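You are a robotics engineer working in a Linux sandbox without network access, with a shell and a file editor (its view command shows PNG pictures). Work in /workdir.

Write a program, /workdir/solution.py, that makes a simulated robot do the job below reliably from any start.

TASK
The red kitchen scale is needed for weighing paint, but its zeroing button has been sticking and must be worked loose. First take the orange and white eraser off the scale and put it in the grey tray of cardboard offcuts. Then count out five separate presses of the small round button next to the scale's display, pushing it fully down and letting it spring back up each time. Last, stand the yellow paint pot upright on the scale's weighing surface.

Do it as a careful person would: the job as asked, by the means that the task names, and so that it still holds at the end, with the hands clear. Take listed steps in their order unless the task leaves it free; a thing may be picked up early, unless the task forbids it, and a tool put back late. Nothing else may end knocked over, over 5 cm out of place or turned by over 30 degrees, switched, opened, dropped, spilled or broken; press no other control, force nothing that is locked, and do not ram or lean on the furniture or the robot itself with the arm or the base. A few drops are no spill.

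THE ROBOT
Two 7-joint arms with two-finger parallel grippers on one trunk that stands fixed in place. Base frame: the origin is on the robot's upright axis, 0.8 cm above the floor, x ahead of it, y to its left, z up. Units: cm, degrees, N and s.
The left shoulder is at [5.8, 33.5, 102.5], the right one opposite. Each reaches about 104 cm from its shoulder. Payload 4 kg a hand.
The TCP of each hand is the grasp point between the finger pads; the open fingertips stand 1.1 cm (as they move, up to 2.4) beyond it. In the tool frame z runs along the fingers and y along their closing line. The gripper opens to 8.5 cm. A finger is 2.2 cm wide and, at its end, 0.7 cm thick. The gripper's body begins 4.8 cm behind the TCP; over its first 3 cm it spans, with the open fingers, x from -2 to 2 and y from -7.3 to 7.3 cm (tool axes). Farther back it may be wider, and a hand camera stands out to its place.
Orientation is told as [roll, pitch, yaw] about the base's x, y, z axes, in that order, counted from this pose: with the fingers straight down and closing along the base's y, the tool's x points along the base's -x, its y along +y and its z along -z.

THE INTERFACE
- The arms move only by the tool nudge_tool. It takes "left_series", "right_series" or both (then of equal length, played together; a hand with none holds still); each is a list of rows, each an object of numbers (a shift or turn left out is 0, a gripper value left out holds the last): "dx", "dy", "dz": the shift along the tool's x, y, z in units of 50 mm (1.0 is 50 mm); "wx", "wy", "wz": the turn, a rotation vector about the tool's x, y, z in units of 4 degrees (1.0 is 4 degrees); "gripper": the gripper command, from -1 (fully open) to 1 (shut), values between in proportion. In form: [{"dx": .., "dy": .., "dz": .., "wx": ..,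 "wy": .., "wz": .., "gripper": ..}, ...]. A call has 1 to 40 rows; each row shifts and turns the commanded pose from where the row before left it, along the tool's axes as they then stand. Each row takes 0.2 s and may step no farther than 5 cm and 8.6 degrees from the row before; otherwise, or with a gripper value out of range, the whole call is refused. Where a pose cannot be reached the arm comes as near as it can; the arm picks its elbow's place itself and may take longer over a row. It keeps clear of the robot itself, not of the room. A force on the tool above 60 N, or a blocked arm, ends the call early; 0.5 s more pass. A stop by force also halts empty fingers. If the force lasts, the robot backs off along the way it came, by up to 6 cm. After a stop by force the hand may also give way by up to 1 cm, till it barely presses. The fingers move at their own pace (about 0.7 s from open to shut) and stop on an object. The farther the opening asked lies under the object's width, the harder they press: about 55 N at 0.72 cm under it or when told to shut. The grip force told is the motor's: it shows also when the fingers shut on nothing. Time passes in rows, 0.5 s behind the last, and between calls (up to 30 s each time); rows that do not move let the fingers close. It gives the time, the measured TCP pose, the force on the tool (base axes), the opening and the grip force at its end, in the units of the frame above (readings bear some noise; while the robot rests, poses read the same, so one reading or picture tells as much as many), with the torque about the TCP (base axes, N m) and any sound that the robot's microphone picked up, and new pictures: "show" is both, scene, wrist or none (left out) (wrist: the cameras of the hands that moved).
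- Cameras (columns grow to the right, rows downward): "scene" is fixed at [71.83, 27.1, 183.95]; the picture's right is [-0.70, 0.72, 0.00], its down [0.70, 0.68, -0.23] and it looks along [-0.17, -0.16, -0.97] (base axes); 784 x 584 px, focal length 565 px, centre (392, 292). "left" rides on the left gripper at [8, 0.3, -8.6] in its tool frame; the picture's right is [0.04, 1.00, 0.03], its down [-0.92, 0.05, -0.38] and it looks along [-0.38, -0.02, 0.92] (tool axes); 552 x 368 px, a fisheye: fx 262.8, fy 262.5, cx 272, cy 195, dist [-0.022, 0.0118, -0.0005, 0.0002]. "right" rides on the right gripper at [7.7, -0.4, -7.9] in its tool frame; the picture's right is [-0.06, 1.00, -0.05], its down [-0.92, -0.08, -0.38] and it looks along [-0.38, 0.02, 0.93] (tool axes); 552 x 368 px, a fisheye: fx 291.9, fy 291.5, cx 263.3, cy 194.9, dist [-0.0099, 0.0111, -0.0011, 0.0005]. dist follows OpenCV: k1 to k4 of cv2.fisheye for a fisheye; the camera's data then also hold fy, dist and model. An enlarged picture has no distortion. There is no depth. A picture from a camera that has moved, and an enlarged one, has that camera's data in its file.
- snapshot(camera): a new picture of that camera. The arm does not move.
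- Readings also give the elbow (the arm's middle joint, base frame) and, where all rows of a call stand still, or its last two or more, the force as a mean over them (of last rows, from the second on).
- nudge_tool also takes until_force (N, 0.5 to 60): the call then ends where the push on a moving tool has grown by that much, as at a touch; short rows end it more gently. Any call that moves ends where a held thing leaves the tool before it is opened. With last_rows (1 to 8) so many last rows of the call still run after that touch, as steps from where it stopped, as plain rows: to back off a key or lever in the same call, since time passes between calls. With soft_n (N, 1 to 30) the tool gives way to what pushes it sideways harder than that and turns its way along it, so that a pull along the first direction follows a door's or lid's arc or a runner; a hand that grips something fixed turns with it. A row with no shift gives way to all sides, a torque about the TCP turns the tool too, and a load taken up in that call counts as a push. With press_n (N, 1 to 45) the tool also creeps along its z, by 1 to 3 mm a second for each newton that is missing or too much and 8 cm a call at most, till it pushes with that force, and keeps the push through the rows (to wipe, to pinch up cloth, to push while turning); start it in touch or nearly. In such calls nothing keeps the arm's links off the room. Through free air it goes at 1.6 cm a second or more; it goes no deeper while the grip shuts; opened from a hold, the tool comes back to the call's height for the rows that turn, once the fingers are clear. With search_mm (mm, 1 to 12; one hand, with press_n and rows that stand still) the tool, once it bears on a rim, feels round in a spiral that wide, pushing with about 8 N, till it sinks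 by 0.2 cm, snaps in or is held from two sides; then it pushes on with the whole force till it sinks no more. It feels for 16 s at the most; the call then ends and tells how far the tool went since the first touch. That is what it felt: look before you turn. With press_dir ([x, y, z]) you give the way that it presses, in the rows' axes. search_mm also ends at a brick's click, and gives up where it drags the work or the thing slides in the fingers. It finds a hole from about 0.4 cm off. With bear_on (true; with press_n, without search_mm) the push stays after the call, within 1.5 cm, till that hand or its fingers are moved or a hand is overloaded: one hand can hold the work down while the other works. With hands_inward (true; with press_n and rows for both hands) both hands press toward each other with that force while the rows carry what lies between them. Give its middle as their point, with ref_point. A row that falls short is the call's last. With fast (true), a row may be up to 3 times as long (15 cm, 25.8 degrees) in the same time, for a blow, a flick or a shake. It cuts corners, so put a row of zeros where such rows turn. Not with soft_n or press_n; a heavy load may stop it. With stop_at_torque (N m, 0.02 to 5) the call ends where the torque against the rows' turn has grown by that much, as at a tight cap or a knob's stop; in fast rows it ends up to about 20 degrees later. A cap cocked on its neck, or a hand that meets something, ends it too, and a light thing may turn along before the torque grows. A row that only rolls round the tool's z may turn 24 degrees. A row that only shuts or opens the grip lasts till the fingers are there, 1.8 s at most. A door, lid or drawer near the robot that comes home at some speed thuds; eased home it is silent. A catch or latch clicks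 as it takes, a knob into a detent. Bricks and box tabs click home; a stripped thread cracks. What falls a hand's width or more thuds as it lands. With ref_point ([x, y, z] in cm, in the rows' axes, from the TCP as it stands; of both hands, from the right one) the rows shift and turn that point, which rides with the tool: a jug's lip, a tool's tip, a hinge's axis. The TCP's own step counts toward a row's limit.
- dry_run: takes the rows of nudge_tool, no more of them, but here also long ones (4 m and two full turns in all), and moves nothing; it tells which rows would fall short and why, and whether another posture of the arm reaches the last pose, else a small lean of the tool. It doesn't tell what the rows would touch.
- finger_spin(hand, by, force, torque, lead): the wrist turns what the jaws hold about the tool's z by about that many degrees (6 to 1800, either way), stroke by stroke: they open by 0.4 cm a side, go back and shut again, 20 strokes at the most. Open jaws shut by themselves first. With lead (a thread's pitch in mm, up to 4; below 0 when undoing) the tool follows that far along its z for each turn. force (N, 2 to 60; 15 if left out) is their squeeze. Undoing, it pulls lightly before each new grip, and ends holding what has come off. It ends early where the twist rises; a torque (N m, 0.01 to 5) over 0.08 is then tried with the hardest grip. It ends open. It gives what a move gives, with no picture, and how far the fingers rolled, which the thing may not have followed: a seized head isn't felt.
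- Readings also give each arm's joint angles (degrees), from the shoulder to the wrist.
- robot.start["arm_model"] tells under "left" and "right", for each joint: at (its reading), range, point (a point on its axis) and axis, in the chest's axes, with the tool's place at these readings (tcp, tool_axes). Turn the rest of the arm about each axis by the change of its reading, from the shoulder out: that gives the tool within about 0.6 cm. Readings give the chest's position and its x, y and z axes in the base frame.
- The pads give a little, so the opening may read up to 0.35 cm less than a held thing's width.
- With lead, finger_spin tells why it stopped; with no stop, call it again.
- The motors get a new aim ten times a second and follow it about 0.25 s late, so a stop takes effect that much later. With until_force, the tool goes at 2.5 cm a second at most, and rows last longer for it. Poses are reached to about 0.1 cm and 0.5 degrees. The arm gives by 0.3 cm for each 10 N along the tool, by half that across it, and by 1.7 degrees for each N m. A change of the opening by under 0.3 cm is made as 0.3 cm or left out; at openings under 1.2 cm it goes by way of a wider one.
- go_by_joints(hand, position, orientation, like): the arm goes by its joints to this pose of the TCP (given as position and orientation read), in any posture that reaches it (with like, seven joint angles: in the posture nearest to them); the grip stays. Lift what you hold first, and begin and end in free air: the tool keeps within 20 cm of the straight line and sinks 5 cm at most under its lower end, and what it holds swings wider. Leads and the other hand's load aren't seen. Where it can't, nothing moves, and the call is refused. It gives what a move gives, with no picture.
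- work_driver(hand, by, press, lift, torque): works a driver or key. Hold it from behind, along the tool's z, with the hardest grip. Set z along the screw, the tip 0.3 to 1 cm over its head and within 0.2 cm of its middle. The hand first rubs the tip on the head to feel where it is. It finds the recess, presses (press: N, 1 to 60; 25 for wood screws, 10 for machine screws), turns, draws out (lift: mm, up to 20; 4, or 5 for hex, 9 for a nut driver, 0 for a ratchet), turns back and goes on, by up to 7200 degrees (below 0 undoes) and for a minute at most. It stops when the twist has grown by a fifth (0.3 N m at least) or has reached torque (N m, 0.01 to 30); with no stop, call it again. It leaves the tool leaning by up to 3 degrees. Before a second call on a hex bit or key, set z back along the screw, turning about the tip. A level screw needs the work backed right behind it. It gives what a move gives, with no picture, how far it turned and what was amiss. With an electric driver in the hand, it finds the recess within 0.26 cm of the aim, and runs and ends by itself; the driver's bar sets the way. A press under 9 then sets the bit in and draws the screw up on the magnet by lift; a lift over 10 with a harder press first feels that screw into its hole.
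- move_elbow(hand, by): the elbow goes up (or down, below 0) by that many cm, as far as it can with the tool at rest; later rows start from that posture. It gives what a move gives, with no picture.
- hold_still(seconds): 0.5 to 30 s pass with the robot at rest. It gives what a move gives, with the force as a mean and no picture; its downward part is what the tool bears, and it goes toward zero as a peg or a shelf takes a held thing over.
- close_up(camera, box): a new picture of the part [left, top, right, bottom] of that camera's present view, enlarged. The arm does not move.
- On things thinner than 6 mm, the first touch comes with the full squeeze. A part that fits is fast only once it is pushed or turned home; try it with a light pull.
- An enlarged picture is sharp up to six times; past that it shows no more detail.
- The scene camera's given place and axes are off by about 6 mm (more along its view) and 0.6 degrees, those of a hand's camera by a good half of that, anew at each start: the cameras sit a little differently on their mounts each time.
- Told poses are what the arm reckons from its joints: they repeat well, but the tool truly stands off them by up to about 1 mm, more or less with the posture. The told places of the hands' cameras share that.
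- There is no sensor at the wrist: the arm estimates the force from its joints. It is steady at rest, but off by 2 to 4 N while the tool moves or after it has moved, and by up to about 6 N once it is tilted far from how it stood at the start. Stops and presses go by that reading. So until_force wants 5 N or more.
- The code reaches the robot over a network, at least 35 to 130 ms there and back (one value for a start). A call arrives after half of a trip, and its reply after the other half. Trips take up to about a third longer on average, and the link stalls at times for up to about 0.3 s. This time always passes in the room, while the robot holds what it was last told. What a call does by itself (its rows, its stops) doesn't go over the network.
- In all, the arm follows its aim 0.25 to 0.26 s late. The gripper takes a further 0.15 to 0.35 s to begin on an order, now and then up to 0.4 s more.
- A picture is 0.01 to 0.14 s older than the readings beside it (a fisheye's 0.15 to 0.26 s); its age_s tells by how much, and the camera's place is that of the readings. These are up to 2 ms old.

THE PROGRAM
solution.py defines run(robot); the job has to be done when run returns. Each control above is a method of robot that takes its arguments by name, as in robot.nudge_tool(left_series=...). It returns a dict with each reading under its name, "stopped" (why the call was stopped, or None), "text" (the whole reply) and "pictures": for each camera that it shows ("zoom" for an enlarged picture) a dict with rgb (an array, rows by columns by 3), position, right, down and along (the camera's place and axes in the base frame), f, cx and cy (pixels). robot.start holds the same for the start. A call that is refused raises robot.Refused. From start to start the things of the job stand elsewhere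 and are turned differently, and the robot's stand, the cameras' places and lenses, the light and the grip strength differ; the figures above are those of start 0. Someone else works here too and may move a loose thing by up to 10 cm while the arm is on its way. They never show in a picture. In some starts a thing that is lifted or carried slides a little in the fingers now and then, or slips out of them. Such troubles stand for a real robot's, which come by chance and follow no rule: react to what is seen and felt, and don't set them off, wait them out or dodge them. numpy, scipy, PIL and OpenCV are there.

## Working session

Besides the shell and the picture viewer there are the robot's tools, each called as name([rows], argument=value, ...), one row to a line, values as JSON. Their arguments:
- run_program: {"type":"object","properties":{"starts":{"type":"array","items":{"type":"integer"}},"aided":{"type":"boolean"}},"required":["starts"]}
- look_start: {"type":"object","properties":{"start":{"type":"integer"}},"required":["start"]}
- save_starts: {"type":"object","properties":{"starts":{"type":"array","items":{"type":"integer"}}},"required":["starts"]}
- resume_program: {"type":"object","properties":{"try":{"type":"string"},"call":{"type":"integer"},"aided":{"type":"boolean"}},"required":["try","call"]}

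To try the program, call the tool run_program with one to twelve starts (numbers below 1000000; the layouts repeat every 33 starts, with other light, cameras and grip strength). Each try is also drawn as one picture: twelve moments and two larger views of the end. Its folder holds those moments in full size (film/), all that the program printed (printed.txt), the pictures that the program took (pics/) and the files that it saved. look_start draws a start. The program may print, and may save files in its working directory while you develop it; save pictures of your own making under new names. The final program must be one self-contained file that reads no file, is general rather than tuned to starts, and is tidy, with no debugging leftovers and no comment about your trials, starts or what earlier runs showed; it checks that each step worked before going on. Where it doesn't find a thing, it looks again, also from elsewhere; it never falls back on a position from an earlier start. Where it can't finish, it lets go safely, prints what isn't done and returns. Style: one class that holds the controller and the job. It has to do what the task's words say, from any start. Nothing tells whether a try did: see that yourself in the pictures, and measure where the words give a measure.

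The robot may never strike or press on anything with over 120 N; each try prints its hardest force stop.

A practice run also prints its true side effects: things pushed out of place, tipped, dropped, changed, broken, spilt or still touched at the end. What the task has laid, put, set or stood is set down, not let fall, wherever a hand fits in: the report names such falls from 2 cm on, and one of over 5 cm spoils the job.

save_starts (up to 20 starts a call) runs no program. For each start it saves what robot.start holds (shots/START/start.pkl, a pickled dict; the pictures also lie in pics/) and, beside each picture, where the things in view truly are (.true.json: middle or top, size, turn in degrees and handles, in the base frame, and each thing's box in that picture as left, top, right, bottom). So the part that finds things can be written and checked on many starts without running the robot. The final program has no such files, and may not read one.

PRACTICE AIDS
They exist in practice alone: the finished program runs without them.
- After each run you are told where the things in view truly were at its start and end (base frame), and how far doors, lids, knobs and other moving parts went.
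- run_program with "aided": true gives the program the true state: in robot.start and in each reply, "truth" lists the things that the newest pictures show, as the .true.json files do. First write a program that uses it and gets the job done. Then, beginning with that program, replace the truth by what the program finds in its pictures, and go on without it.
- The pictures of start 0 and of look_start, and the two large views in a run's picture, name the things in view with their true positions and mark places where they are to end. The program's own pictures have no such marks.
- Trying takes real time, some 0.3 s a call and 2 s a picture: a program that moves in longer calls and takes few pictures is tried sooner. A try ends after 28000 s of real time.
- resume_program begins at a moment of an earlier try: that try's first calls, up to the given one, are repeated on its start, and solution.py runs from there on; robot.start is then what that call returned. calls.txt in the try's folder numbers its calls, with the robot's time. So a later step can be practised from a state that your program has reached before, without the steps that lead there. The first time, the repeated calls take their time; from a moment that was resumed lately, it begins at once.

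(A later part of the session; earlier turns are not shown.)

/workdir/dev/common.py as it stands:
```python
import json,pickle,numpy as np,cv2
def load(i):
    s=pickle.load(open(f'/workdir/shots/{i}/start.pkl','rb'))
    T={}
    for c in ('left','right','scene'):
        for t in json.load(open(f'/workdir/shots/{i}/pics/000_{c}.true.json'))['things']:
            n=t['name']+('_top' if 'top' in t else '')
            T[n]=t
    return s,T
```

View /workdir/dev/m8.png

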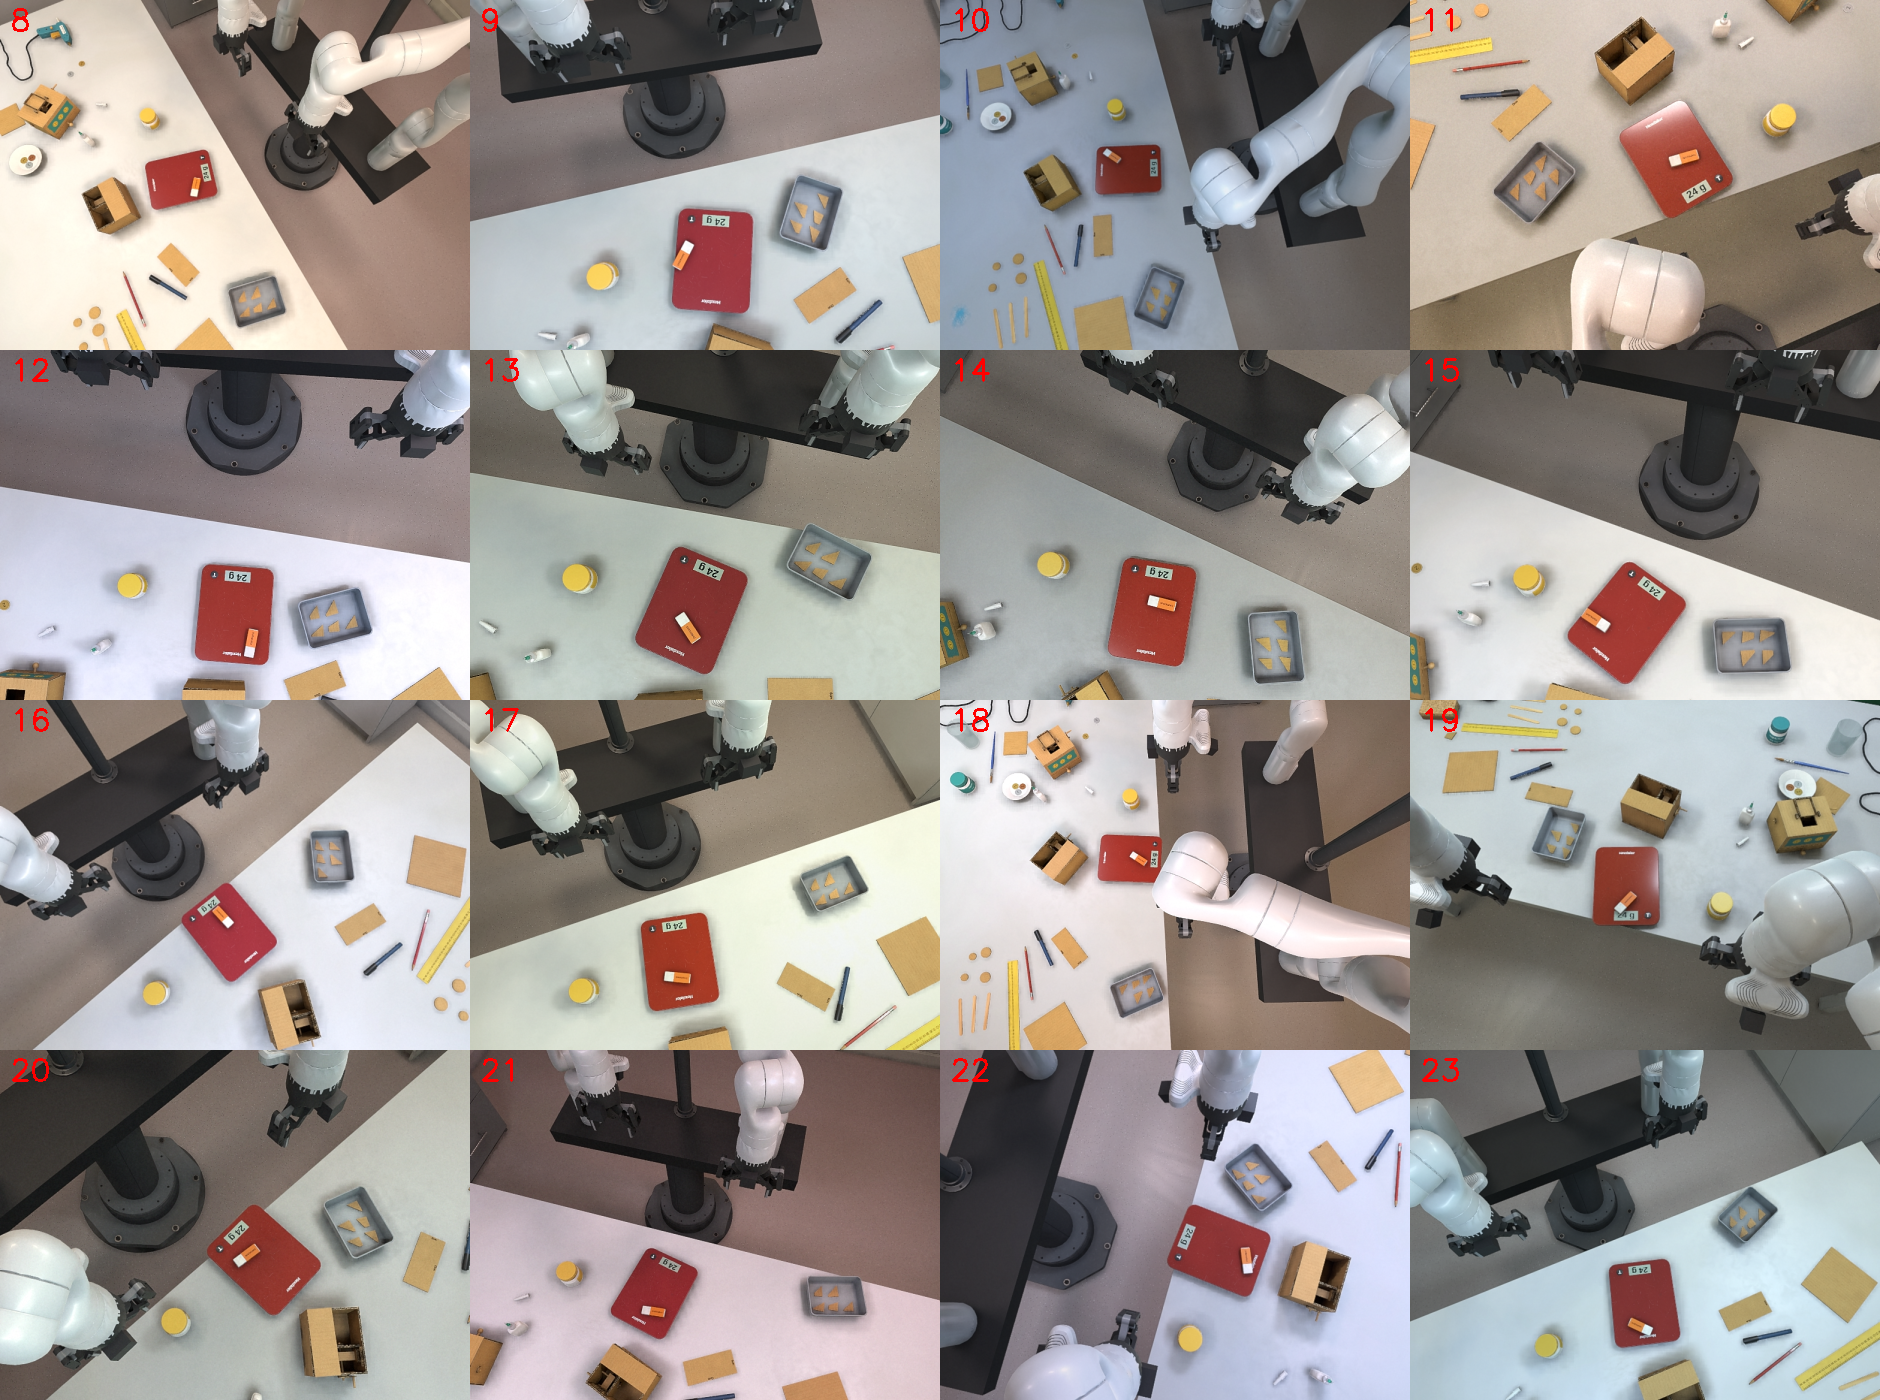

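View /workdir/dev/m24.png

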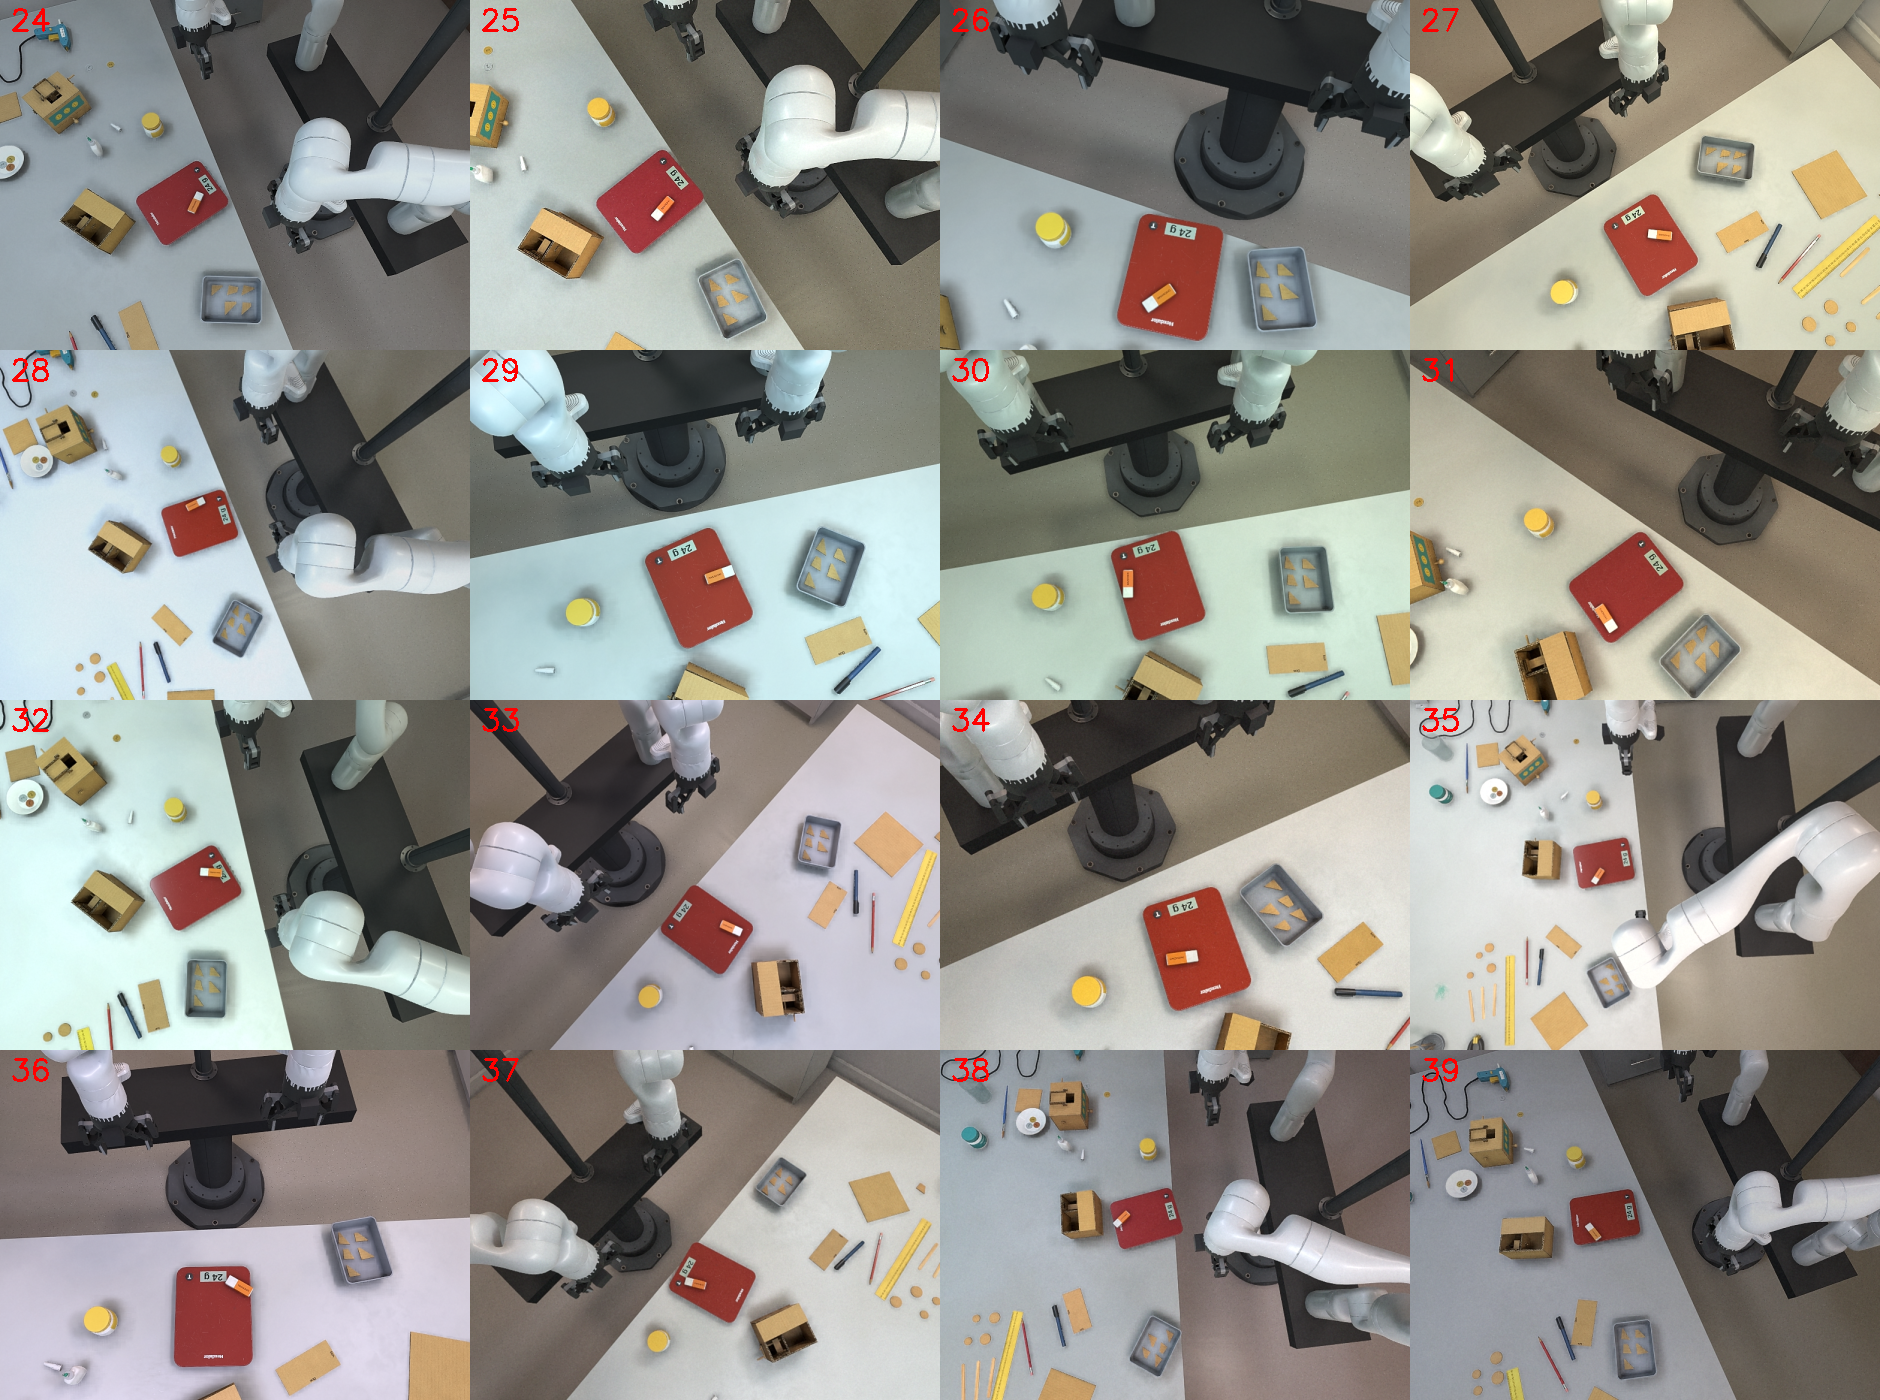

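```bash
cd /workdir; python3 -c "
import sys; sys.path.insert(0,'dev')
from common import *
for i in range(0,40):
    s,T=load(i)
    P=s['pictures']
    def cam(h):
        R=np.diag([-1,1,-1.]); p=P[h]
        return str(np.round(R@(p['position']-s[h+'_position']),1))+str(np.round(R@p['along'],2))
    print(i,np.round(s['left_position']),np.round(s['right_position']),T['yellow paint pot']['foot_top_z'][0],np.round(P['scene']['position']),[int(P[c]['f']) for c in P],P['left'].get('model','')[:1],P['right'].get('model','')[:1],P['scene'].get('model',''),cam('left'),np.round(s['left_joint angles'][6]),np.round(s['right_joint angles'][6]))
" | sed 's/  */ /g'
python3 -c "
import cv2,numpy as np
ims=[cv2.imread(f'shots/{i}/pics/000_{c}.png') for i in (2,5,10,18,20,22) for c in ('left','right')]
cv2.imwrite('dev/w.png',np.vstack([np.hstack(ims[k:k+3]) for k in range(0,12,3)]))
"
```

```text
0 [ 50. 21. 105.] [ 43. -16. 113.] 78.7 [ 72. 27. 184.] [564, 291, 262] f f [ 7.9 0.2 -8.4][-0.38 -0.02 0.92] 142.0 148.0
1 [ 37. 8. 117.] [ 48. -26. 108.] 81.4 [ 82. -6. 174.] [721, 295, 271] f f [ 8.3 0.5 -8.4][-0.4 0.02 0.92] 141.0 152.0
2 [52. 41. 97.] [54. -8. 99.] 71.8 [ 66. 52. 171.] [520, 284, 302] f f [ 8. -0.2 -8.5][-0.43 0.02 0.9 ] -144.0 141.0
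3 [ 42. 20. 115.] [ 35. -13. 115.] 81.3 [ 85. -21. 181.] [544, 280, 304] f f [ 8.2 0.2 -8.5][-0.46 -0.06 0.89] 155.0 142.0
4 [ 44. 14. 108.] [ 42. -19. 114.] 81.4 [ 61. 1. 186.] [474, 297, 291] f f [ 7.5 0.2 -8.1][-0.43 -0. 0.9 ] 143.0 149.0
5 [ 52. 17. 104.] [ 42. -20. 112.] 77.6 [ 82. 22. 178.] [681, 291, 289] f f [ 8.1 0.5 -8.4][-0.39 0.06 0.92] 149.0 146.0
6 [ 42. 19. 108.] [ 44. -14. 113.] 81.0 [ 51. 26. 189.] [531, 279, 267] f f [ 7.9 -0.1 -8.5][-0.48 0.04 0.88] 150.0 146.0
7 [ 49. 24. 107.] [ 42. -19. 111.] 78.6 [ 89. 6. 182.] [606, 278, 279] f f [ 8.4 -0.1 -8.5][-0.42 -0.04 0.91] 156.0 147.0
8 [ 42. 19. 110.] [ 44. -12. 110.] 80.5 [ 76. 38. 186.] [500, 294, 267] f f [ 8.5 -0.2 -8.5][-0.42 0.05 0.91] 154.0 142.0
9 [ 34. 16. 117.] [ 36. -11. 117.] 81.1 [ 69. 2. 180.] [662, 287, 292] f f [ 7.7 -0.2 -7.8][-0.45 0.02 0.89] 149.0 144.0
10 [ 48. 39. 108.] [ 37. -4. 110.] 77.0 [ 57. 48. 180.] [513, 287, 280] f f [ 7.5 -0.4 -8.2][-0.43 0.01 0.9 ] -153.0 138.0
11 [ 44. 13. 114.] [ 42. -20. 108.] 80.3 [ 45. 11. 182.] [758, 262, 263] f f [ 8.1 0.2 -8. ][-0.43 0.05 0.9 ] 145.0 139.0
12 [ 49. 24. 107.] [ 42. -20. 108.] 72.5 [ 74. 1. 173.] [722, 278, 298] f f [ 8.3 -0.5 -8.2][-0.5 -0.02 0.86] 151.0 142.0
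13 [ 37. 27. 119.] [ 45. -11. 106.] 82.5 [ 68. 12. 182.] [737, 287, 281] f f [ 7.9 0.2 -8.1][-0.36 0.01 0.93] 130.0 143.0
14 [ 40. 22. 110.] [ 36. -11. 116.] 81.9 [ 65. 13. 184.] [684, 289, 271] f f [ 7.8 0.1 -8.1][-0.44 -0.07 0.89] 157.0 144.0
15 [ 45. 10. 104.] [ 47. -27. 102.] 70.5 [ 95. 4. 161.] [760, 278, 281] f f [ 8. 0.2 -8.5][-0.43 -0.01 0.9 ] 139.0 134.0
16 [ 41. 20. 110.] [ 42. -18. 108.] 78.3 [ 72. -2. 179.] [591, 288, 287] f f [ 7.7 0.4 -7.9][-0.51 0.06 0.86] 133.0 138.0
17 [ 41. 20. 114.] [ 44. -14. 109.] 79.2 [ 81. -0. 183.] [653, 290, 280] f f [ 7.9 -0.1 -8.2][-0.36 0.01 0.93] 154.0 143.0
18 [ 42. 19. 109.] [ 44. -14. 108.] 73.6 [ 44. 26. 177.] [509, 279, 295] f f [ 8. 0.4 -7.9][-0.42 0.03 0.91] 153.0 142.0
19 [ 50. 22. 101.] [ 48. -26. 105.] 74.4 [ 34. -13. 167.] [642, 294, 264] f f [ 7.8 -0. -7.8][-0.42 -0.01 0.91] 147.0 143.0
20 [52. 16. 97.] [ 56. -28. 96.] 69.9 [ 72. -19. 162.] [738, 267, 292] f f [ 8.2 0.3 -8.1][-0.44 -0.06 0.9 ] 140.0 145.0
21 [ 45. 30. 109.] [ 37. -5. 111.] 77.6 [ 91. 32. 181.] [615, 288, 274] f f [ 8.4 0.1 -8.5][-0.45 0.05 0.89] -159.0 138.0
22 [53. 13. 99.] [ 47. -28. 105.] 72.6 [ 52. -18. 166.] [666, 290, 291] f f [ 7.8 0.3 -7.9][-0.5 0.03 0.86] 141.0 138.0
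23 [ 41. 21. 109.] [ 49. -24. 106.] 78.1 [ 83. -6. 179.] [599, 292, 284] f f [ 7.9 0.4 -8.2][-0.4 0.05 0.91] 153.0 150.0
24 [ 48. 26. 106.] [ 50. -21. 105.] 78.9 [ 64. 39. 175.] [560, 285, 273] f f [ 7.9 -0.3 -8. ][-0.48 -0.04 0.87] 146.0 145.0
25 [ 44. 13. 111.] [ 42. -19. 112.] 79.4 [ 60. 21. 179.] [658, 301, 277] f f [ 8. -0.2 -8. ][-0.39 0.05 0.92] 144.0 136.0
26 [ 44. 13. 107.] [ 46. -30. 105.] 73.4 [ 81. -2. 164.] [802, 262, 286] f f [ 7.5 -0.6 -8.3][-0.45 -0.03 0.89] 141.0 139.0
27 [ 44. 15. 110.] [ 41. -21. 111.] 81.8 [ 75. -8. 182.] [586, 266, 273] f f [ 7.8 -0. -8.3][-0.35 -0.07 0.93] 144.0 154.0
28 [ 43. 17. 115.] [ 35. -13. 115.] 79.5 [ 53. 12. 185.] [501, 292, 299] f f [ 8. 0.4 -8.1][-0.38 0. 0.92] 148.0 144.0
29 [ 42. 20. 110.] [ 44. -14. 111.] 81.1 [ 71. 1. 182.] [703, 265, 265] f f [ 7.6 0.5 -8.4][-0.51 0.01 0.86] 151.0 143.0
30 [ 44. 13. 109.] [ 39. -25. 117.] 82.4 [ 76. -10. 184.] [662, 275, 275] f f [ 8. -0.6 -8.1][-0.43 0.05 0.9 ] 144.0 147.0
31 [ 36. 11. 116.] [ 39. -24. 114.] 81.4 [ 78. 2. 177.] [648, 281, 286] f f [ 8.5 0.2 -8.3][-0.43 -0.03 0.9 ] 143.0 140.0
32 [ 45. 7. 108.] [ 43. -34. 111.] 79.4 [ 55. 3. 180.] [540, 283, 294] f f [ 8.4 -0.2 -8.4][-0.36 -0.03 0.93] 141.0 146.0
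33 [ 41. 20. 110.] [ 44. -14. 112.] 78.7 [ 69. -4. 184.] [584, 272, 268] f f [ 7.7 -0.4 -8.1][-0.48 -0.07 0.87] 151.0 145.0
34 [ 44. 14. 109.] [ 41. -21. 111.] 81.4 [ 80. -19. 174.] [700, 265, 264] f f [ 7.9 -0.6 -7.9][-0.36 0.04 0.93] 144.0 138.0
35 [ 51. 37. 100.] [ 53. -13. 103.] 71.8 [ 50. 32. 177.] [483, 264, 274] f f [ 7.8 -0.7 -8.4][-0.44 0.02 0.9 ] -152.0 142.0
36 [ 43. 16. 112.] [ 42. -19. 108.] 81.3 [ 90. -4. 182.] [682, 257, 284] f f [ 8. -0.2 -7.9][-0.44 -0.04 0.9 ] 146.0 150.0
37 [ 36. 12. 115.] [ 42. -19. 110.] 81.4 [ 68. -13. 183.] [520, 272, 271] f f [ 7.9 0.4 -8.5][-0.38 0.03 0.92] 142.0 137.0
38 [ 44. 15. 108.] [ 40. -22. 111.] 77.6 [ 53. 26. 182.] [514, 269, 272] f f [ 7.9 -0.1 -8. ][-0.46 -0.02 0.89] 145.0 142.0
39 [ 47. 28. 106.] [ 41. -20. 115.] 81.0 [ 72. 42. 184.] [505, 282, 289] f f [ 8.3 -0.3 -8.4][-0.45 -0.06 0.89] 160.0 148.0
```

View /workdir/dev/w.png

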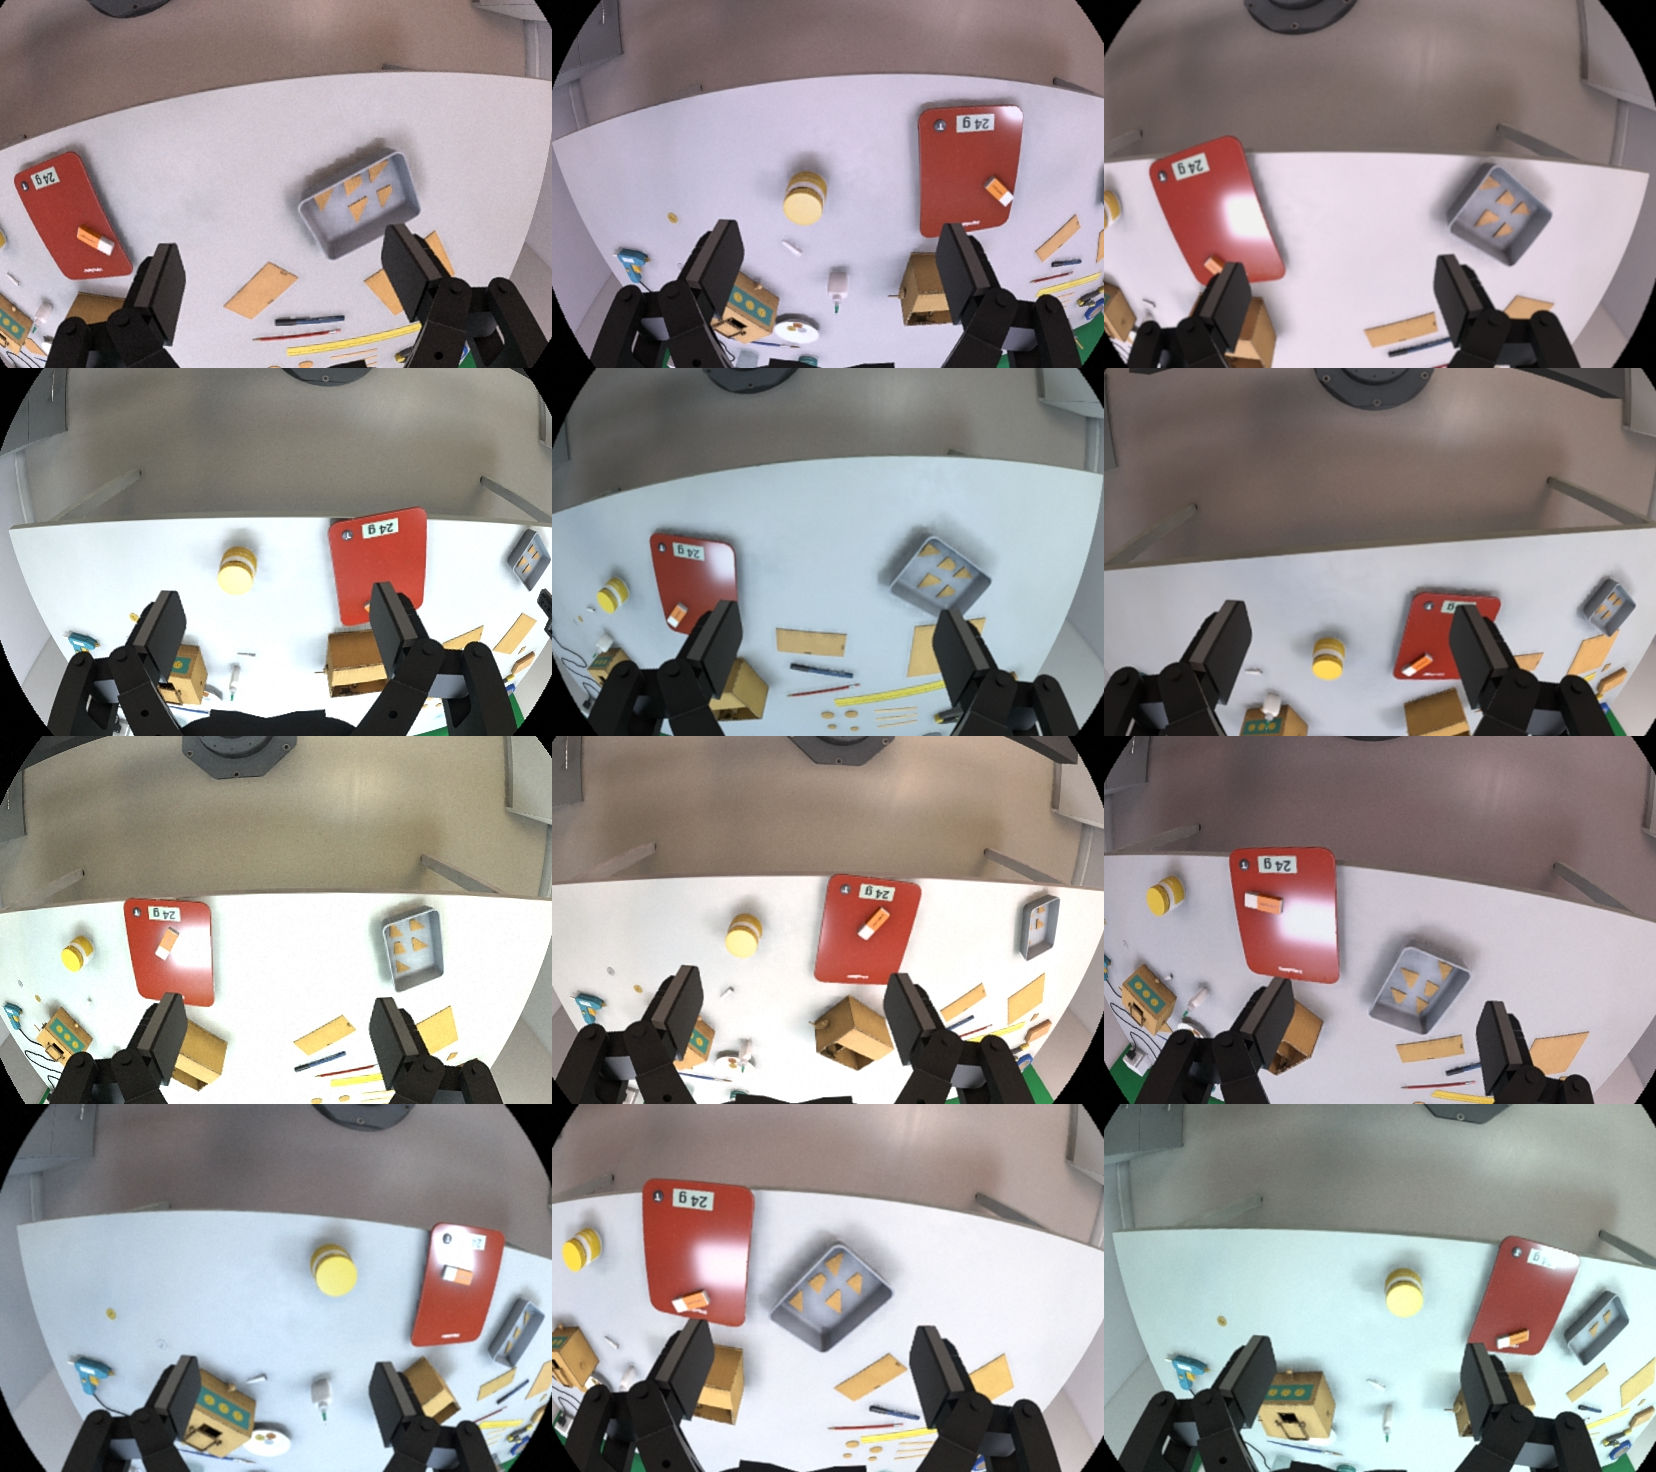

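```bash
cd /workdir; cat > solution.py <<'E'
import numpy as np, cv2, pickle
from scipy.spatial.transform import Rotation as Rot
DOWN=np.diag([-1.,1,-1])
class J:
    def __init__(s,robot):
        s.robot=robot; s.state=dict(robot.start); s.T={}; s.note(robot.start)
    def note(s,r):
        s.state.update(r)
        for t in r.get('truth',[]) if isinstance(r.get('truth'),list) else r.get('truth',{}).get('things',[]):
            s.T[t['name']+('_top' if 'top' in t else '')]=t
        return r
    def pose(s,h):
        return np.array(s.state[h+'_position']), Rot.from_euler('xyz',s.state[h+'_orientation'],degrees=True).as_matrix()@DOWN
    def att(s,head,lean):
        return Rot.from_euler('yz',[lean,head+180],degrees=True).as_matrix()@DOWN
    def move(s,h,p,R=None,grip=None,step=4.,extra=[],**o):
        p0,R0=s.pose(h); R=R0 if R is None else R; p=np.array(p,float)
        rv=Rot.from_matrix(R0.T@R).as_rotvec()
        n=int(max(1,np.ceil(np.linalg.norm(p-p0)/step),np.ceil(np.degrees(np.linalg.norm(rv))/8)))
        rows=[]
        for k in range(n):
            Rk=R0@Rot.from_rotvec(rv*k/n).as_matrix()
            row=dict(zip(('dx','dy','dz','wx','wy','wz'),map(float,[*(Rk.T@(p-p0)/n/5),*(np.degrees(rv)/n/4)])))
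            if grip is not None: row['gripper']=grip
            rows.append(row)
        r=s.note(s.robot.nudge_tool(**{h+'_series':rows+extra},**o))
        q,Q=s.pose(h)
        print(h,'t',r['time'],'goal',p.round(2),'err',(q-p).round(2),round(np.degrees(Rot.from_matrix(Q.T@R).magnitude()),2),'F',r[h+'_wrist_force'],'j',r[h+'_joint angles'],r['stopped'])
        return r
def run(robot):
    j=J(robot); print(type(robot.start['truth']))
    for h,sg in (('left',1),('right',-1)):
        p,R=j.pose(h)
        j.move(h,p,Rot.from_euler('z',sg*90,degrees=True).as_matrix()@R)
        j.move(h,p,j.att(0,20))
    b=np.array(j.T['kitchen scale tare button']['handles'][0]); S=np.array(j.T['kitchen scale pan_top']['top'])
    h='right'
    P=np.array(j.T['yellow paint pot']['centre'])
    j.move(h,P+[0,0,12],j.att(10,20),show='wrist')
    R=j.att(30,20)
    j.move(h,S+[-6,-3,18],R,show='both')
    r=j.move(h,b+[0,0,10],R,grip=1,show='wrist'); print(r['text'], r.keys())
    j.note(robot.close_up(camera='right',box=[176,100,376,300]))
    z=R[:,2]; x=R[:,0]
    off=-2.4*z+1.1*x
    j.move(h,b+off+[0,0,2],R,show='wrist')
    r=j.move(h,b+off+[0,0,.5],R,show='wrist')
    def dn(d): 
        v=R.T@np.array([0,0,-d])/5
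        return dict(dx=v[0],dy=v[1],dz=v[2])
    for k in range(14):
        r=j.note(robot.nudge_tool(right_series=[dn(.1),{},{},{}],show='wrist'))
        print(k,r['time'],r['right_position'],r['right_orientation'],r['right_wrist_force'],r['right_opening'],[ (t['now'],t['handles']) for t in r['truth'] if 'now' in t] if isinstance(r['truth'],list) else j.T['kitchen scale tare button'],[l for l in r['text'].split('\n') if not l.startswith(('left','right','chest','time'))])
    for k in range(7):
        r=j.note(robot.nudge_tool(right_series=[dn(-.2),{},{},{}]))
        print(k,r['time'],r['right_position'],r['right_wrist_force'],j.T['kitchen scale tare button']['now'],[l for l in r['text'].split('\n') if not l.startswith(('left','right','chest','time'))])
    r=j.move(h,b+off+[0,0,-1.5],R,step=.2,until_force=6); print(r['text'])
    r=j.move(h,b+off+[0,0,1],R)
    r=j.move(h,b+off+[0,0,-1.5],R,step=.2,until_force=20); print(r['text'])
    r=j.move(h,b+off+[0,0,10],R,show='both')
    print(robot.dry_run(right_series=[dict(dx=2.),dict(dx=2.),dict(dx=2.),dict(dx=2.)]))
E
```

```text
(no output)
```

run_program(starts=[0], aided=true)

```text
start 0: the program crashed; ended at 23 s after 11 calls; force stops 0; side effects: none; picture: runs/003_start0/film.png
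truly, at the start (base frame, cm): eraser middle [68.4, 6.8, 81.2], turned 20.0 degrees; offcut tray top [69.9, 45.1, 79.1], turned -59.0 degrees; kitchen scale tare button middle [55.3, -5.1, 80.7], slid to -0.0 (shut 0.0, open 0.2); yellow paint pot middle [65.2, -22.6, 81.9], turned -72.0 degrees; kitchen scale pan top [65.2, 2.2, 80.6], turned -81.0 degrees; kitchen scale middle [63.4, 1.9, 79.7], turned -81.0 degrees; yellow paint lid middle [65.2, -22.6, 84.7], turned -72.0 degrees; cardboard offcut middle [70.1, 40.5, 79.3], turned -60.0 degrees; cardboard offcut middle [67.9, 44.1, 79.3], turned -68.0 degrees; cardboard offcut middle [65.8, 47.7, 79.3], turned -71.0 degrees; offcut tray middle [69.9, 45.1, 80.8], turned -59.0 degrees; cardboard offcut middle [71.9, 46.1, 79.3], turned -57.0 degrees; cardboard offcut middle [69.7, 49.7, 79.3], turned -63.0 degrees; cardboard strip middle [86.6, 1.7, 88.6], turned -40.0 degrees; cardboard top panel middle [84.7, 32.8, 78.9], turned -80.0 degrees
truly, at the end (base frame, cm): eraser middle [68.4, 6.8, 81.2], turned 20.0 degrees; offcut tray top [69.9, 45.1, 79.1], turned -59.0 degrees; kitchen scale tare button middle [55.3, -5.1, 80.7], slid to -0.0 (shut 0.0, open 0.2); yellow paint pot middle [65.2, -22.6, 81.9], turned -72.0 degrees; kitchen scale pan top [65.2, 2.2, 80.6], turned -81.0 degrees; kitchen scale middle [63.4, 1.9, 79.7], turned -81.0 degrees; yellow paint lid middle [65.2, -22.6, 84.7], turned -72.0 degrees; cardboard strip middle [86.6, 1.7, 88.6], turned -40.0 degrees; open cardboard box middle [88.4, 3.7, 83.5], turned -42.0 degrees; glue tip cap middle [84.6, -25.6, 79.2], turned 149.0 degrees; cardboard offcut middle [70.1, 40.5, 79.3], turned -60.0 degrees; cardboard offcut middle [67.9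, 44.1, 79.3], turned -68.0 degrees; open box crank middle [93.2, 2.2, 82.7], turned to -0.0 degrees (shut 0.0, open 360.0); cardboard paddle middle [93.4, 4.6, 85.7], slid to -0.01 (shut -0.6, open 0.1); cardboard offcut middle [65.8, 47.7, 79.3], turned -71.0 degrees; offcut tray middle [69.9, 45.1, 80.8], turned -59.0 degrees
truly, parts that move: kitchen scale tare button slides from 0 (shut) to 2 (open) mm: -0 at the start, -0 to -0 on the way, -0 at the end; coin bank drawer slides from 0 (shut) to 86 (open) mm: 0 at the start, 0 to 0 on the way, 0 at the end; coin bank crank turns from 0 (shut) to 360 (open) degrees: -0 at the start, -0 to -0 on the way, -0 at the end; push rod slides from -1 (shut) to 25 (open) mm: -0.1 at the start, -0.1 to -0.1 on the way, -0.1 at the end; coin tipper turns from 0 (shut) to 62 (open) degrees: -0 at the start, -0 to -0 on the way, -0 at the end; cardboard paddle slides from -6 (shut) to 1 (open) mm: -0.1 at the start, -0.1 to -0.1 on the way, -0.1 at the end; open box crank turns from 0 (shut) to 360 (open) degrees: -0 at the start, -0 to -0 on the way, -0 at the end
oal [59.2 -0.8 98.6] err [ 0.02 -0.21 -0.21] 0.11 F [-1.3, 0.3, 0.4] j [21.8, 32.7, -15.8, 78.2, 12.8, 50.6, -10.0] None
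right t 19.7 goal [55.3 -5.1 90.9] err [-0.04  0.18  0.08] 0.31 F [-2.5, -1.2, -0.3] j [19.9, 31.0, -14.4, 96.5, 14.2, 34.1, -11.4] None
time: 19.7
left_position: [50.08, 21.16, 104.53]
left_orientation: [-0.1, 19.8, 179.7]
left_wrist_force: [1.0, -0.4, -0.6]
left_moment: [0.08, 0.2, -0.35]
left_opening: 8.51
left_finger_force: 0.1
left_joint angles: [2.7, 9.2, -19.2, 100.7, 12.7, 52.7, -27.1]
left_elbow: [12.51, 33.31, 144.09]
right_position: [55.26, -4.92, 90.98]
right_orientation: [0.3, 19.9, -149.8]
right_wrist_force: [-2.5, -1.2, -0.3]
right_moment: [0.43, -0.34, -0.14]
right_opening: 0.0
right_finger_force: 44.2
right_joint angles: [19.9, 31.0, -14.4, 96.5, 14.2, 34.1, -11.4]
right_elbow: [26.39, -26.18, 138.6]
right joints allow a turn about the tool's z of: [230.0, -230.0]
chest position: [-0.0, -0.0, 102.49]
chest axes: [[1.0, 0.0, 0.0], [0.0, 1.0, 0.0], [0.0, 0.0, 1.0]] dict_keys(['stopped', 'text', 'time', 'left_position', 'left_orientation', 'left_wrist_force', 'left_moment', 'left_opening', 'left_finger_force', 'left_joint angles', 'left_elbow', 'right_position', 'right_orientation', 'right_wrist_force', 'right_moment', 'right_opening', 'right_finger_force', 'right_joint angles', 'right_elbow', "right joints allow a turn about the tool's z of", 'chest position', 'chest axes', 'truth', 'pictures'])
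right t 20.8 goal [55.48 -4.99 85.53] err [ 0.08 -0.02 -0.06] 0.32 F [-0.2, -1.2, 1.0] j [20.9, 36.0, -12.3, 99.7, 15.7, 25.7, -12.6] None
right t 21.5 goal [55.48 -4.99 84.03] err [-0.05  0.01  0.1 ] 0.15 F [-0.8, -0.9, 0.5] j [22.2, 37.1, -10.8, 100.8, 16.5, 23.3, -13.7] None
Traceback (most recent call last):
  File "solution.py", line 53, in run
    print(k,r['time'],r['right_position'],r['right_orientation'],r['right_wrist_force'],r['right_opening'],[ (t['now'],t['handles']) for t in r['truth'] if 'now' in t] if isinstance(r['truth'],list) else j.T['kitchen scale tare button'],[l for l in r['text'].split('\n') if not l.startswith(('left','right','chest','time'))])
                                                                                                                       ~^^^^^^^^^^^
KeyError: 'handles'
```

```bash
cd /workdir; sed -i "s/\[ (t\['now'\],t\['handles'\]) for t in r\['truth'\] if 'now' in t\]/[t['now'] for t in r['truth'] if 'tare' in t['name']]/" solution.py; cat runs/003_start0/printed.txt | head -8; ls runs/003_start0 runs/003_start0/pics; cat runs/003_start0/calls.txt | cut -c1-200
```

```text
<class 'list'>
left t 3.0 goal [ 50.05  21.18 104.53] err [-0.02 -0.05 -0.02] 0.3 F [-0.4, -0.3, -0.3] j [-7.9, 24.4, -35.5, 80.4, 14.3, 79.5, 62.0] None
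left t 5.9 goal [ 50.05  21.18 104.53] err [ 0.03 -0.01  0.  ] 0.23 F [-0.8, 0.2, -1.1] j [2.8, 9.2, -19.2, 100.7, 12.7, 52.7, -27.3] None
right t 8.9 goal [ 42.93 -16.26 113.17] err [-0.05 -0.02  0.01] 0.25 F [-1.0, -0.7, 0.3] j [10.4, 13.6, -18.4, 75.9, 4.1, 91.3, 61.9] None
right t 11.8 goal [ 42.93 -16.26 113.17] err [ 0.08  0.02 -0.03] 0.41 F [-1.3, 0.0, 1.1] j [16.8, 0.1, -15.5, 94.2, 11.5, 68.6, -35.2] None
right t 14.8 goal [ 65.2 -22.6  93.9] err [-0.16 -0.02  0.06] 0.1 F [-0.7, -0.2, 0.1] j [2.8, 32.1, -11.1, 87.4, 9.5, 41.3, -7.3] None
right t 17.3 goal [59.2 -0.8 98.6] err [ 0.02 -0.21 -0.21] 0.11 F [-1.3, 0.3, 0.4] j [21.8, 32.7, -15.8, 78.2, 12.8, 50.6, -10.0] None
right t 19.7 goal [55.3 -5.1 90.9] err [-0.04  0.18  0.08] 0.31 F [-2.5, -1.2, -0.3] j [19.9, 31.0, -14.4, 96.5, 14.2, 34.1, -11.4] None
runs/003_start0:
calls.txt
film
film.png
pics
printed.txt
solution.py

runs/003_start0/pics:
000_left.json
000_left.png
000_right.json
000_right.png
000_scene.json
000_scene.png
007_right.json
007_right.png
008_right.json
008_right.png
008_scene.json
008_scene.png
009_right.json
009_right.png
010_zoom.json
010_zoom.png
011_right.json
011_right.png
012_right.json
012_right.png
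013_right.json
013_right.png
1 3.0 s nudge_tool
2 5.9 s nudge_tool
3 8.9 s nudge_tool
4 11.8 s nudge_tool
5 14.8 s nudge_tool
6 17.3 s nudge_tool
7 19.7 s nudge_tool
8 19.8 s close_up
9 20.8 s nudge_tool
10 21.5 s nudge_tool
11 22.9 s nudge_tool
```

run_program(starts=[0], aided=true)

```text
start 0: the program ran to its end; ended at 58 s after 36 calls; force stops 0; side effects: scale tare was pressed out of turn; scale tare was not taken as far as it goes; picture: runs/004_start0/film.png
truly, at the start (base frame, cm): eraser middle [68.4, 6.8, 81.2], turned 20.0 degrees; offcut tray top [69.9, 45.1, 79.1], turned -59.0 degrees; kitchen scale tare button middle [55.3, -5.1, 80.7], slid to -0.0 (shut 0.0, open 0.2); yellow paint pot middle [65.2, -22.6, 81.9], turned -72.0 degrees; kitchen scale pan top [65.2, 2.2, 80.6], turned -81.0 degrees; kitchen scale middle [63.4, 1.9, 79.7], turned -81.0 degrees; yellow paint lid middle [65.2, -22.6, 84.7], turned -72.0 degrees; cardboard offcut middle [70.1, 40.5, 79.3], turned -60.0 degrees; cardboard offcut middle [67.9, 44.1, 79.3], turned -68.0 degrees; cardboard offcut middle [65.8, 47.7, 79.3], turned -71.0 degrees; offcut tray middle [69.9, 45.1, 80.8], turned -59.0 degrees; cardboard offcut middle [71.9, 46.1, 79.3], turned -57.0 degrees; cardboard offcut middle [69.7, 49.7, 79.3], turned -63.0 degrees; cardboard strip middle [86.6, 1.7, 88.6], turned -40.0 degrees; cardboard top panel middle [84.7, 32.8, 78.9], turned -80.0 degrees
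truly, at the end (base frame, cm): eraser middle [68.4, 6.8, 81.2], turned 20.0 degrees; offcut tray top [69.9, 45.1, 79.1], turned -59.0 degrees; kitchen scale tare button middle [55.3, -5.1, 80.7], slid to -0.0 (shut 0.0, open 0.2); yellow paint pot middle [65.2, -22.6, 81.9], turned -72.0 degrees; kitchen scale pan top [65.2, 2.2, 80.6], turned -81.0 degrees; kitchen scale middle [63.4, 1.9, 79.7], turned -81.0 degrees; yellow paint lid middle [65.2, -22.6, 84.7], turned -72.0 degrees; cardboard strip middle [86.6, 1.7, 88.6], turned -40.0 degrees; open cardboard box middle [88.4, 3.7, 83.5], turned -42.0 degrees; cardboard offcut middle [70.1, 40.5, 79.3], turned -60.0 degrees; glue tip cap middle [84.6, -25.6, 79.2], turned 149.0 degrees; cardboard offcut middle [67.9, 44.1, 79.3], turned -68.0 degrees; cardboard offcut middle [65.8, 47.7, 79.3], turned -71.0 degrees; offcut tray middle [69.9, 45.1, 80.8], turned -59.0 degrees; open box crank middle [93.2, 2.2, 82.7], turned to -0.0 degrees (shut 0.0, open 360.0); cardboard paddle middle [93.4, 4.6, 85.7], slid to -0.01 (shut -0.6, open 0.1)
truly, parts that move: kitchen scale tare button slides from 0 (shut) to 2 (open) mm: -0 at the start, -0 to 1.7 on the way, -0 at the end; coin bank drawer slides from 0 (shut) to 86 (open) mm: 0 at the start, 0 to 0 on the way, 0 at the end; coin bank crank turns from 0 (shut) to 360 (open) degrees: -0 at the start, -0 to -0 on the way, -0 at the end; push rod slides from -1 (shut) to 25 (open) mm: -0.1 at the start, -0.1 to -0.1 on the way, -0.1 at the end; coin tipper turns from 0 (shut) to 62 (open) degrees: -0 at the start, -0 to -0 on the way, -0 at the end; cardboard paddle slides from -6 (shut) to 1 (open) mm: -0.1 at the start, -0.1 to -0.1 on the way, -0.1 at the end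; open box crank turns from 0 (shut) to 360 (open) degrees: -0 at the start, -0 to -0 on the way, -0 at the end
rt by 6.8 cm and 0.0 degrees; no clear posture reaches the last pose from here)', 'right hand would fall short': 'row 3, 4 (row 3: joint 4 at its end (1 is at the shoulder); short by 6.8 cm and 0.0 degrees; no clear posture reaches the last pose from here)', 'truth': [{'name': 'eraser', 'centre': [68.4, 6.8, 81.2], 'size': [6.5, 2.3, 1.2], 'yaw': 20.0, 'tilt': 0, 'foot_top_z': [80.6, 81.8]}, {'name': 'offcut tray', 'top': [69.9, 45.1, 79.1], 'size': [13.8, 9.6], 'yaw': -59.0}, {'name': 'kitchen scale tare button', 'centre': [55.3, -5.1, 80.7], 'handles': [[55.3, -5.1, 80.9]], 'moves': 'slides', 'axis': [0.0, 0.0, -1.0], 'now': -0.0, 'shut_open': [0.0, 0.2]}, {'name': 'yellow paint pot', 'centre': [65.2, -22.6, 81.9], 'size': [6.1, 6.1, 6.3], 'yaw': -72.0, 'tilt': 0, 'foot_top_z': [78.7, 85.0]}, {'name': 'kitchen scale pan', 'top': [65.2, 2.2, 80.6], 'size': [15.3, 14.6], 'yaw': -81.0}, {'name': 'kitchen scale', 'centre': [63.4, 1.9, 79.7], 'size': [17.8, 23.0, 1.9], 'yaw': -81.0, 'tilt': 0, 'foot_top_z': [78.7, 80.6]}, {'name': 'yellow paint lid', 'centre': [65.2, -22.6, 84.7], 'size': [5.6, 5.5, 1.3], 'yaw': -72.0, 'tilt': 0, 'foot_top_z': [84.1, 85.4]}, {'name': 'cardboard strip', 'centre': [86.6, 1.7, 88.6], 'size': [13.6, 5.2, 0.4], 'yaw': -40.0, 'tilt': 0, 'foot_top_z': [88.4, 88.8]}, {'name': 'open cardboard box', 'centre': [88.4, 3.7, 83.5], 'size': [13.6, 11.5, 9.7], 'yaw': -42.0, 'tilt': 0, 'foot_top_z': [78.7, 88.4]}, {'name': 'cardboard offcut', 'centre': [70.1, 40.5, 79.3], 'size': [2.9, 2.8, 0.4], 'yaw': -60.0, 'tilt': 0, 'foot_top_z': [79.1, 79.5]}, {'name': 'glue tip cap', 'centre': [84.6, -25.6, 79.2], 'size': [1.2, 1.2, 4.2], 'yaw': 149.0, 'tilt':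 93, 'foot_top_z': [78.5, 79.9]}, {'name': 'cardboard offcut', 'centre': [67.9, 44.1, 79.3], 'size': [2.6, 2.6, 0.4], 'yaw': -68.0, 'tilt': 0, 'foot_top_z': [79.1, 79.5]}, {'name': 'cardboard offcut', 'centre': [65.8, 47.7, 79.3], 'size': [3.1, 2.8, 0.4], 'yaw': -71.0, 'tilt': 0, 'foot_top_z': [79.1, 79.5]}, {'name': 'offcut tray', 'centre': [69.9, 45.1, 80.8], 'size': [15.7, 11.5, 4.2], 'yaw': -59.0, 'tilt': 0, 'foot_top_z': [78.7, 82.9]}, {'name': 'open box crank', 'centre': [93.2, 2.2, 82.7], 'handles': [[97.7, 1.1, 81.7]], 'moves': 'turns', 'axis': [0.75, -0.67, 0.0], 'pivot': [95.1, 0.2, 82.6], 'now': -0.0, 'shut_open': [0.0, 360.0]}, {'name': 'cardboard paddle', 'centre': [93.4, 4.6, 85.7], 'moves': 'slides', 'axis': [0.0, 0.0, 1.0], 'now': -0.01, 'shut_open': [-0.6, 0.1]}], 'pictures': {}}
```

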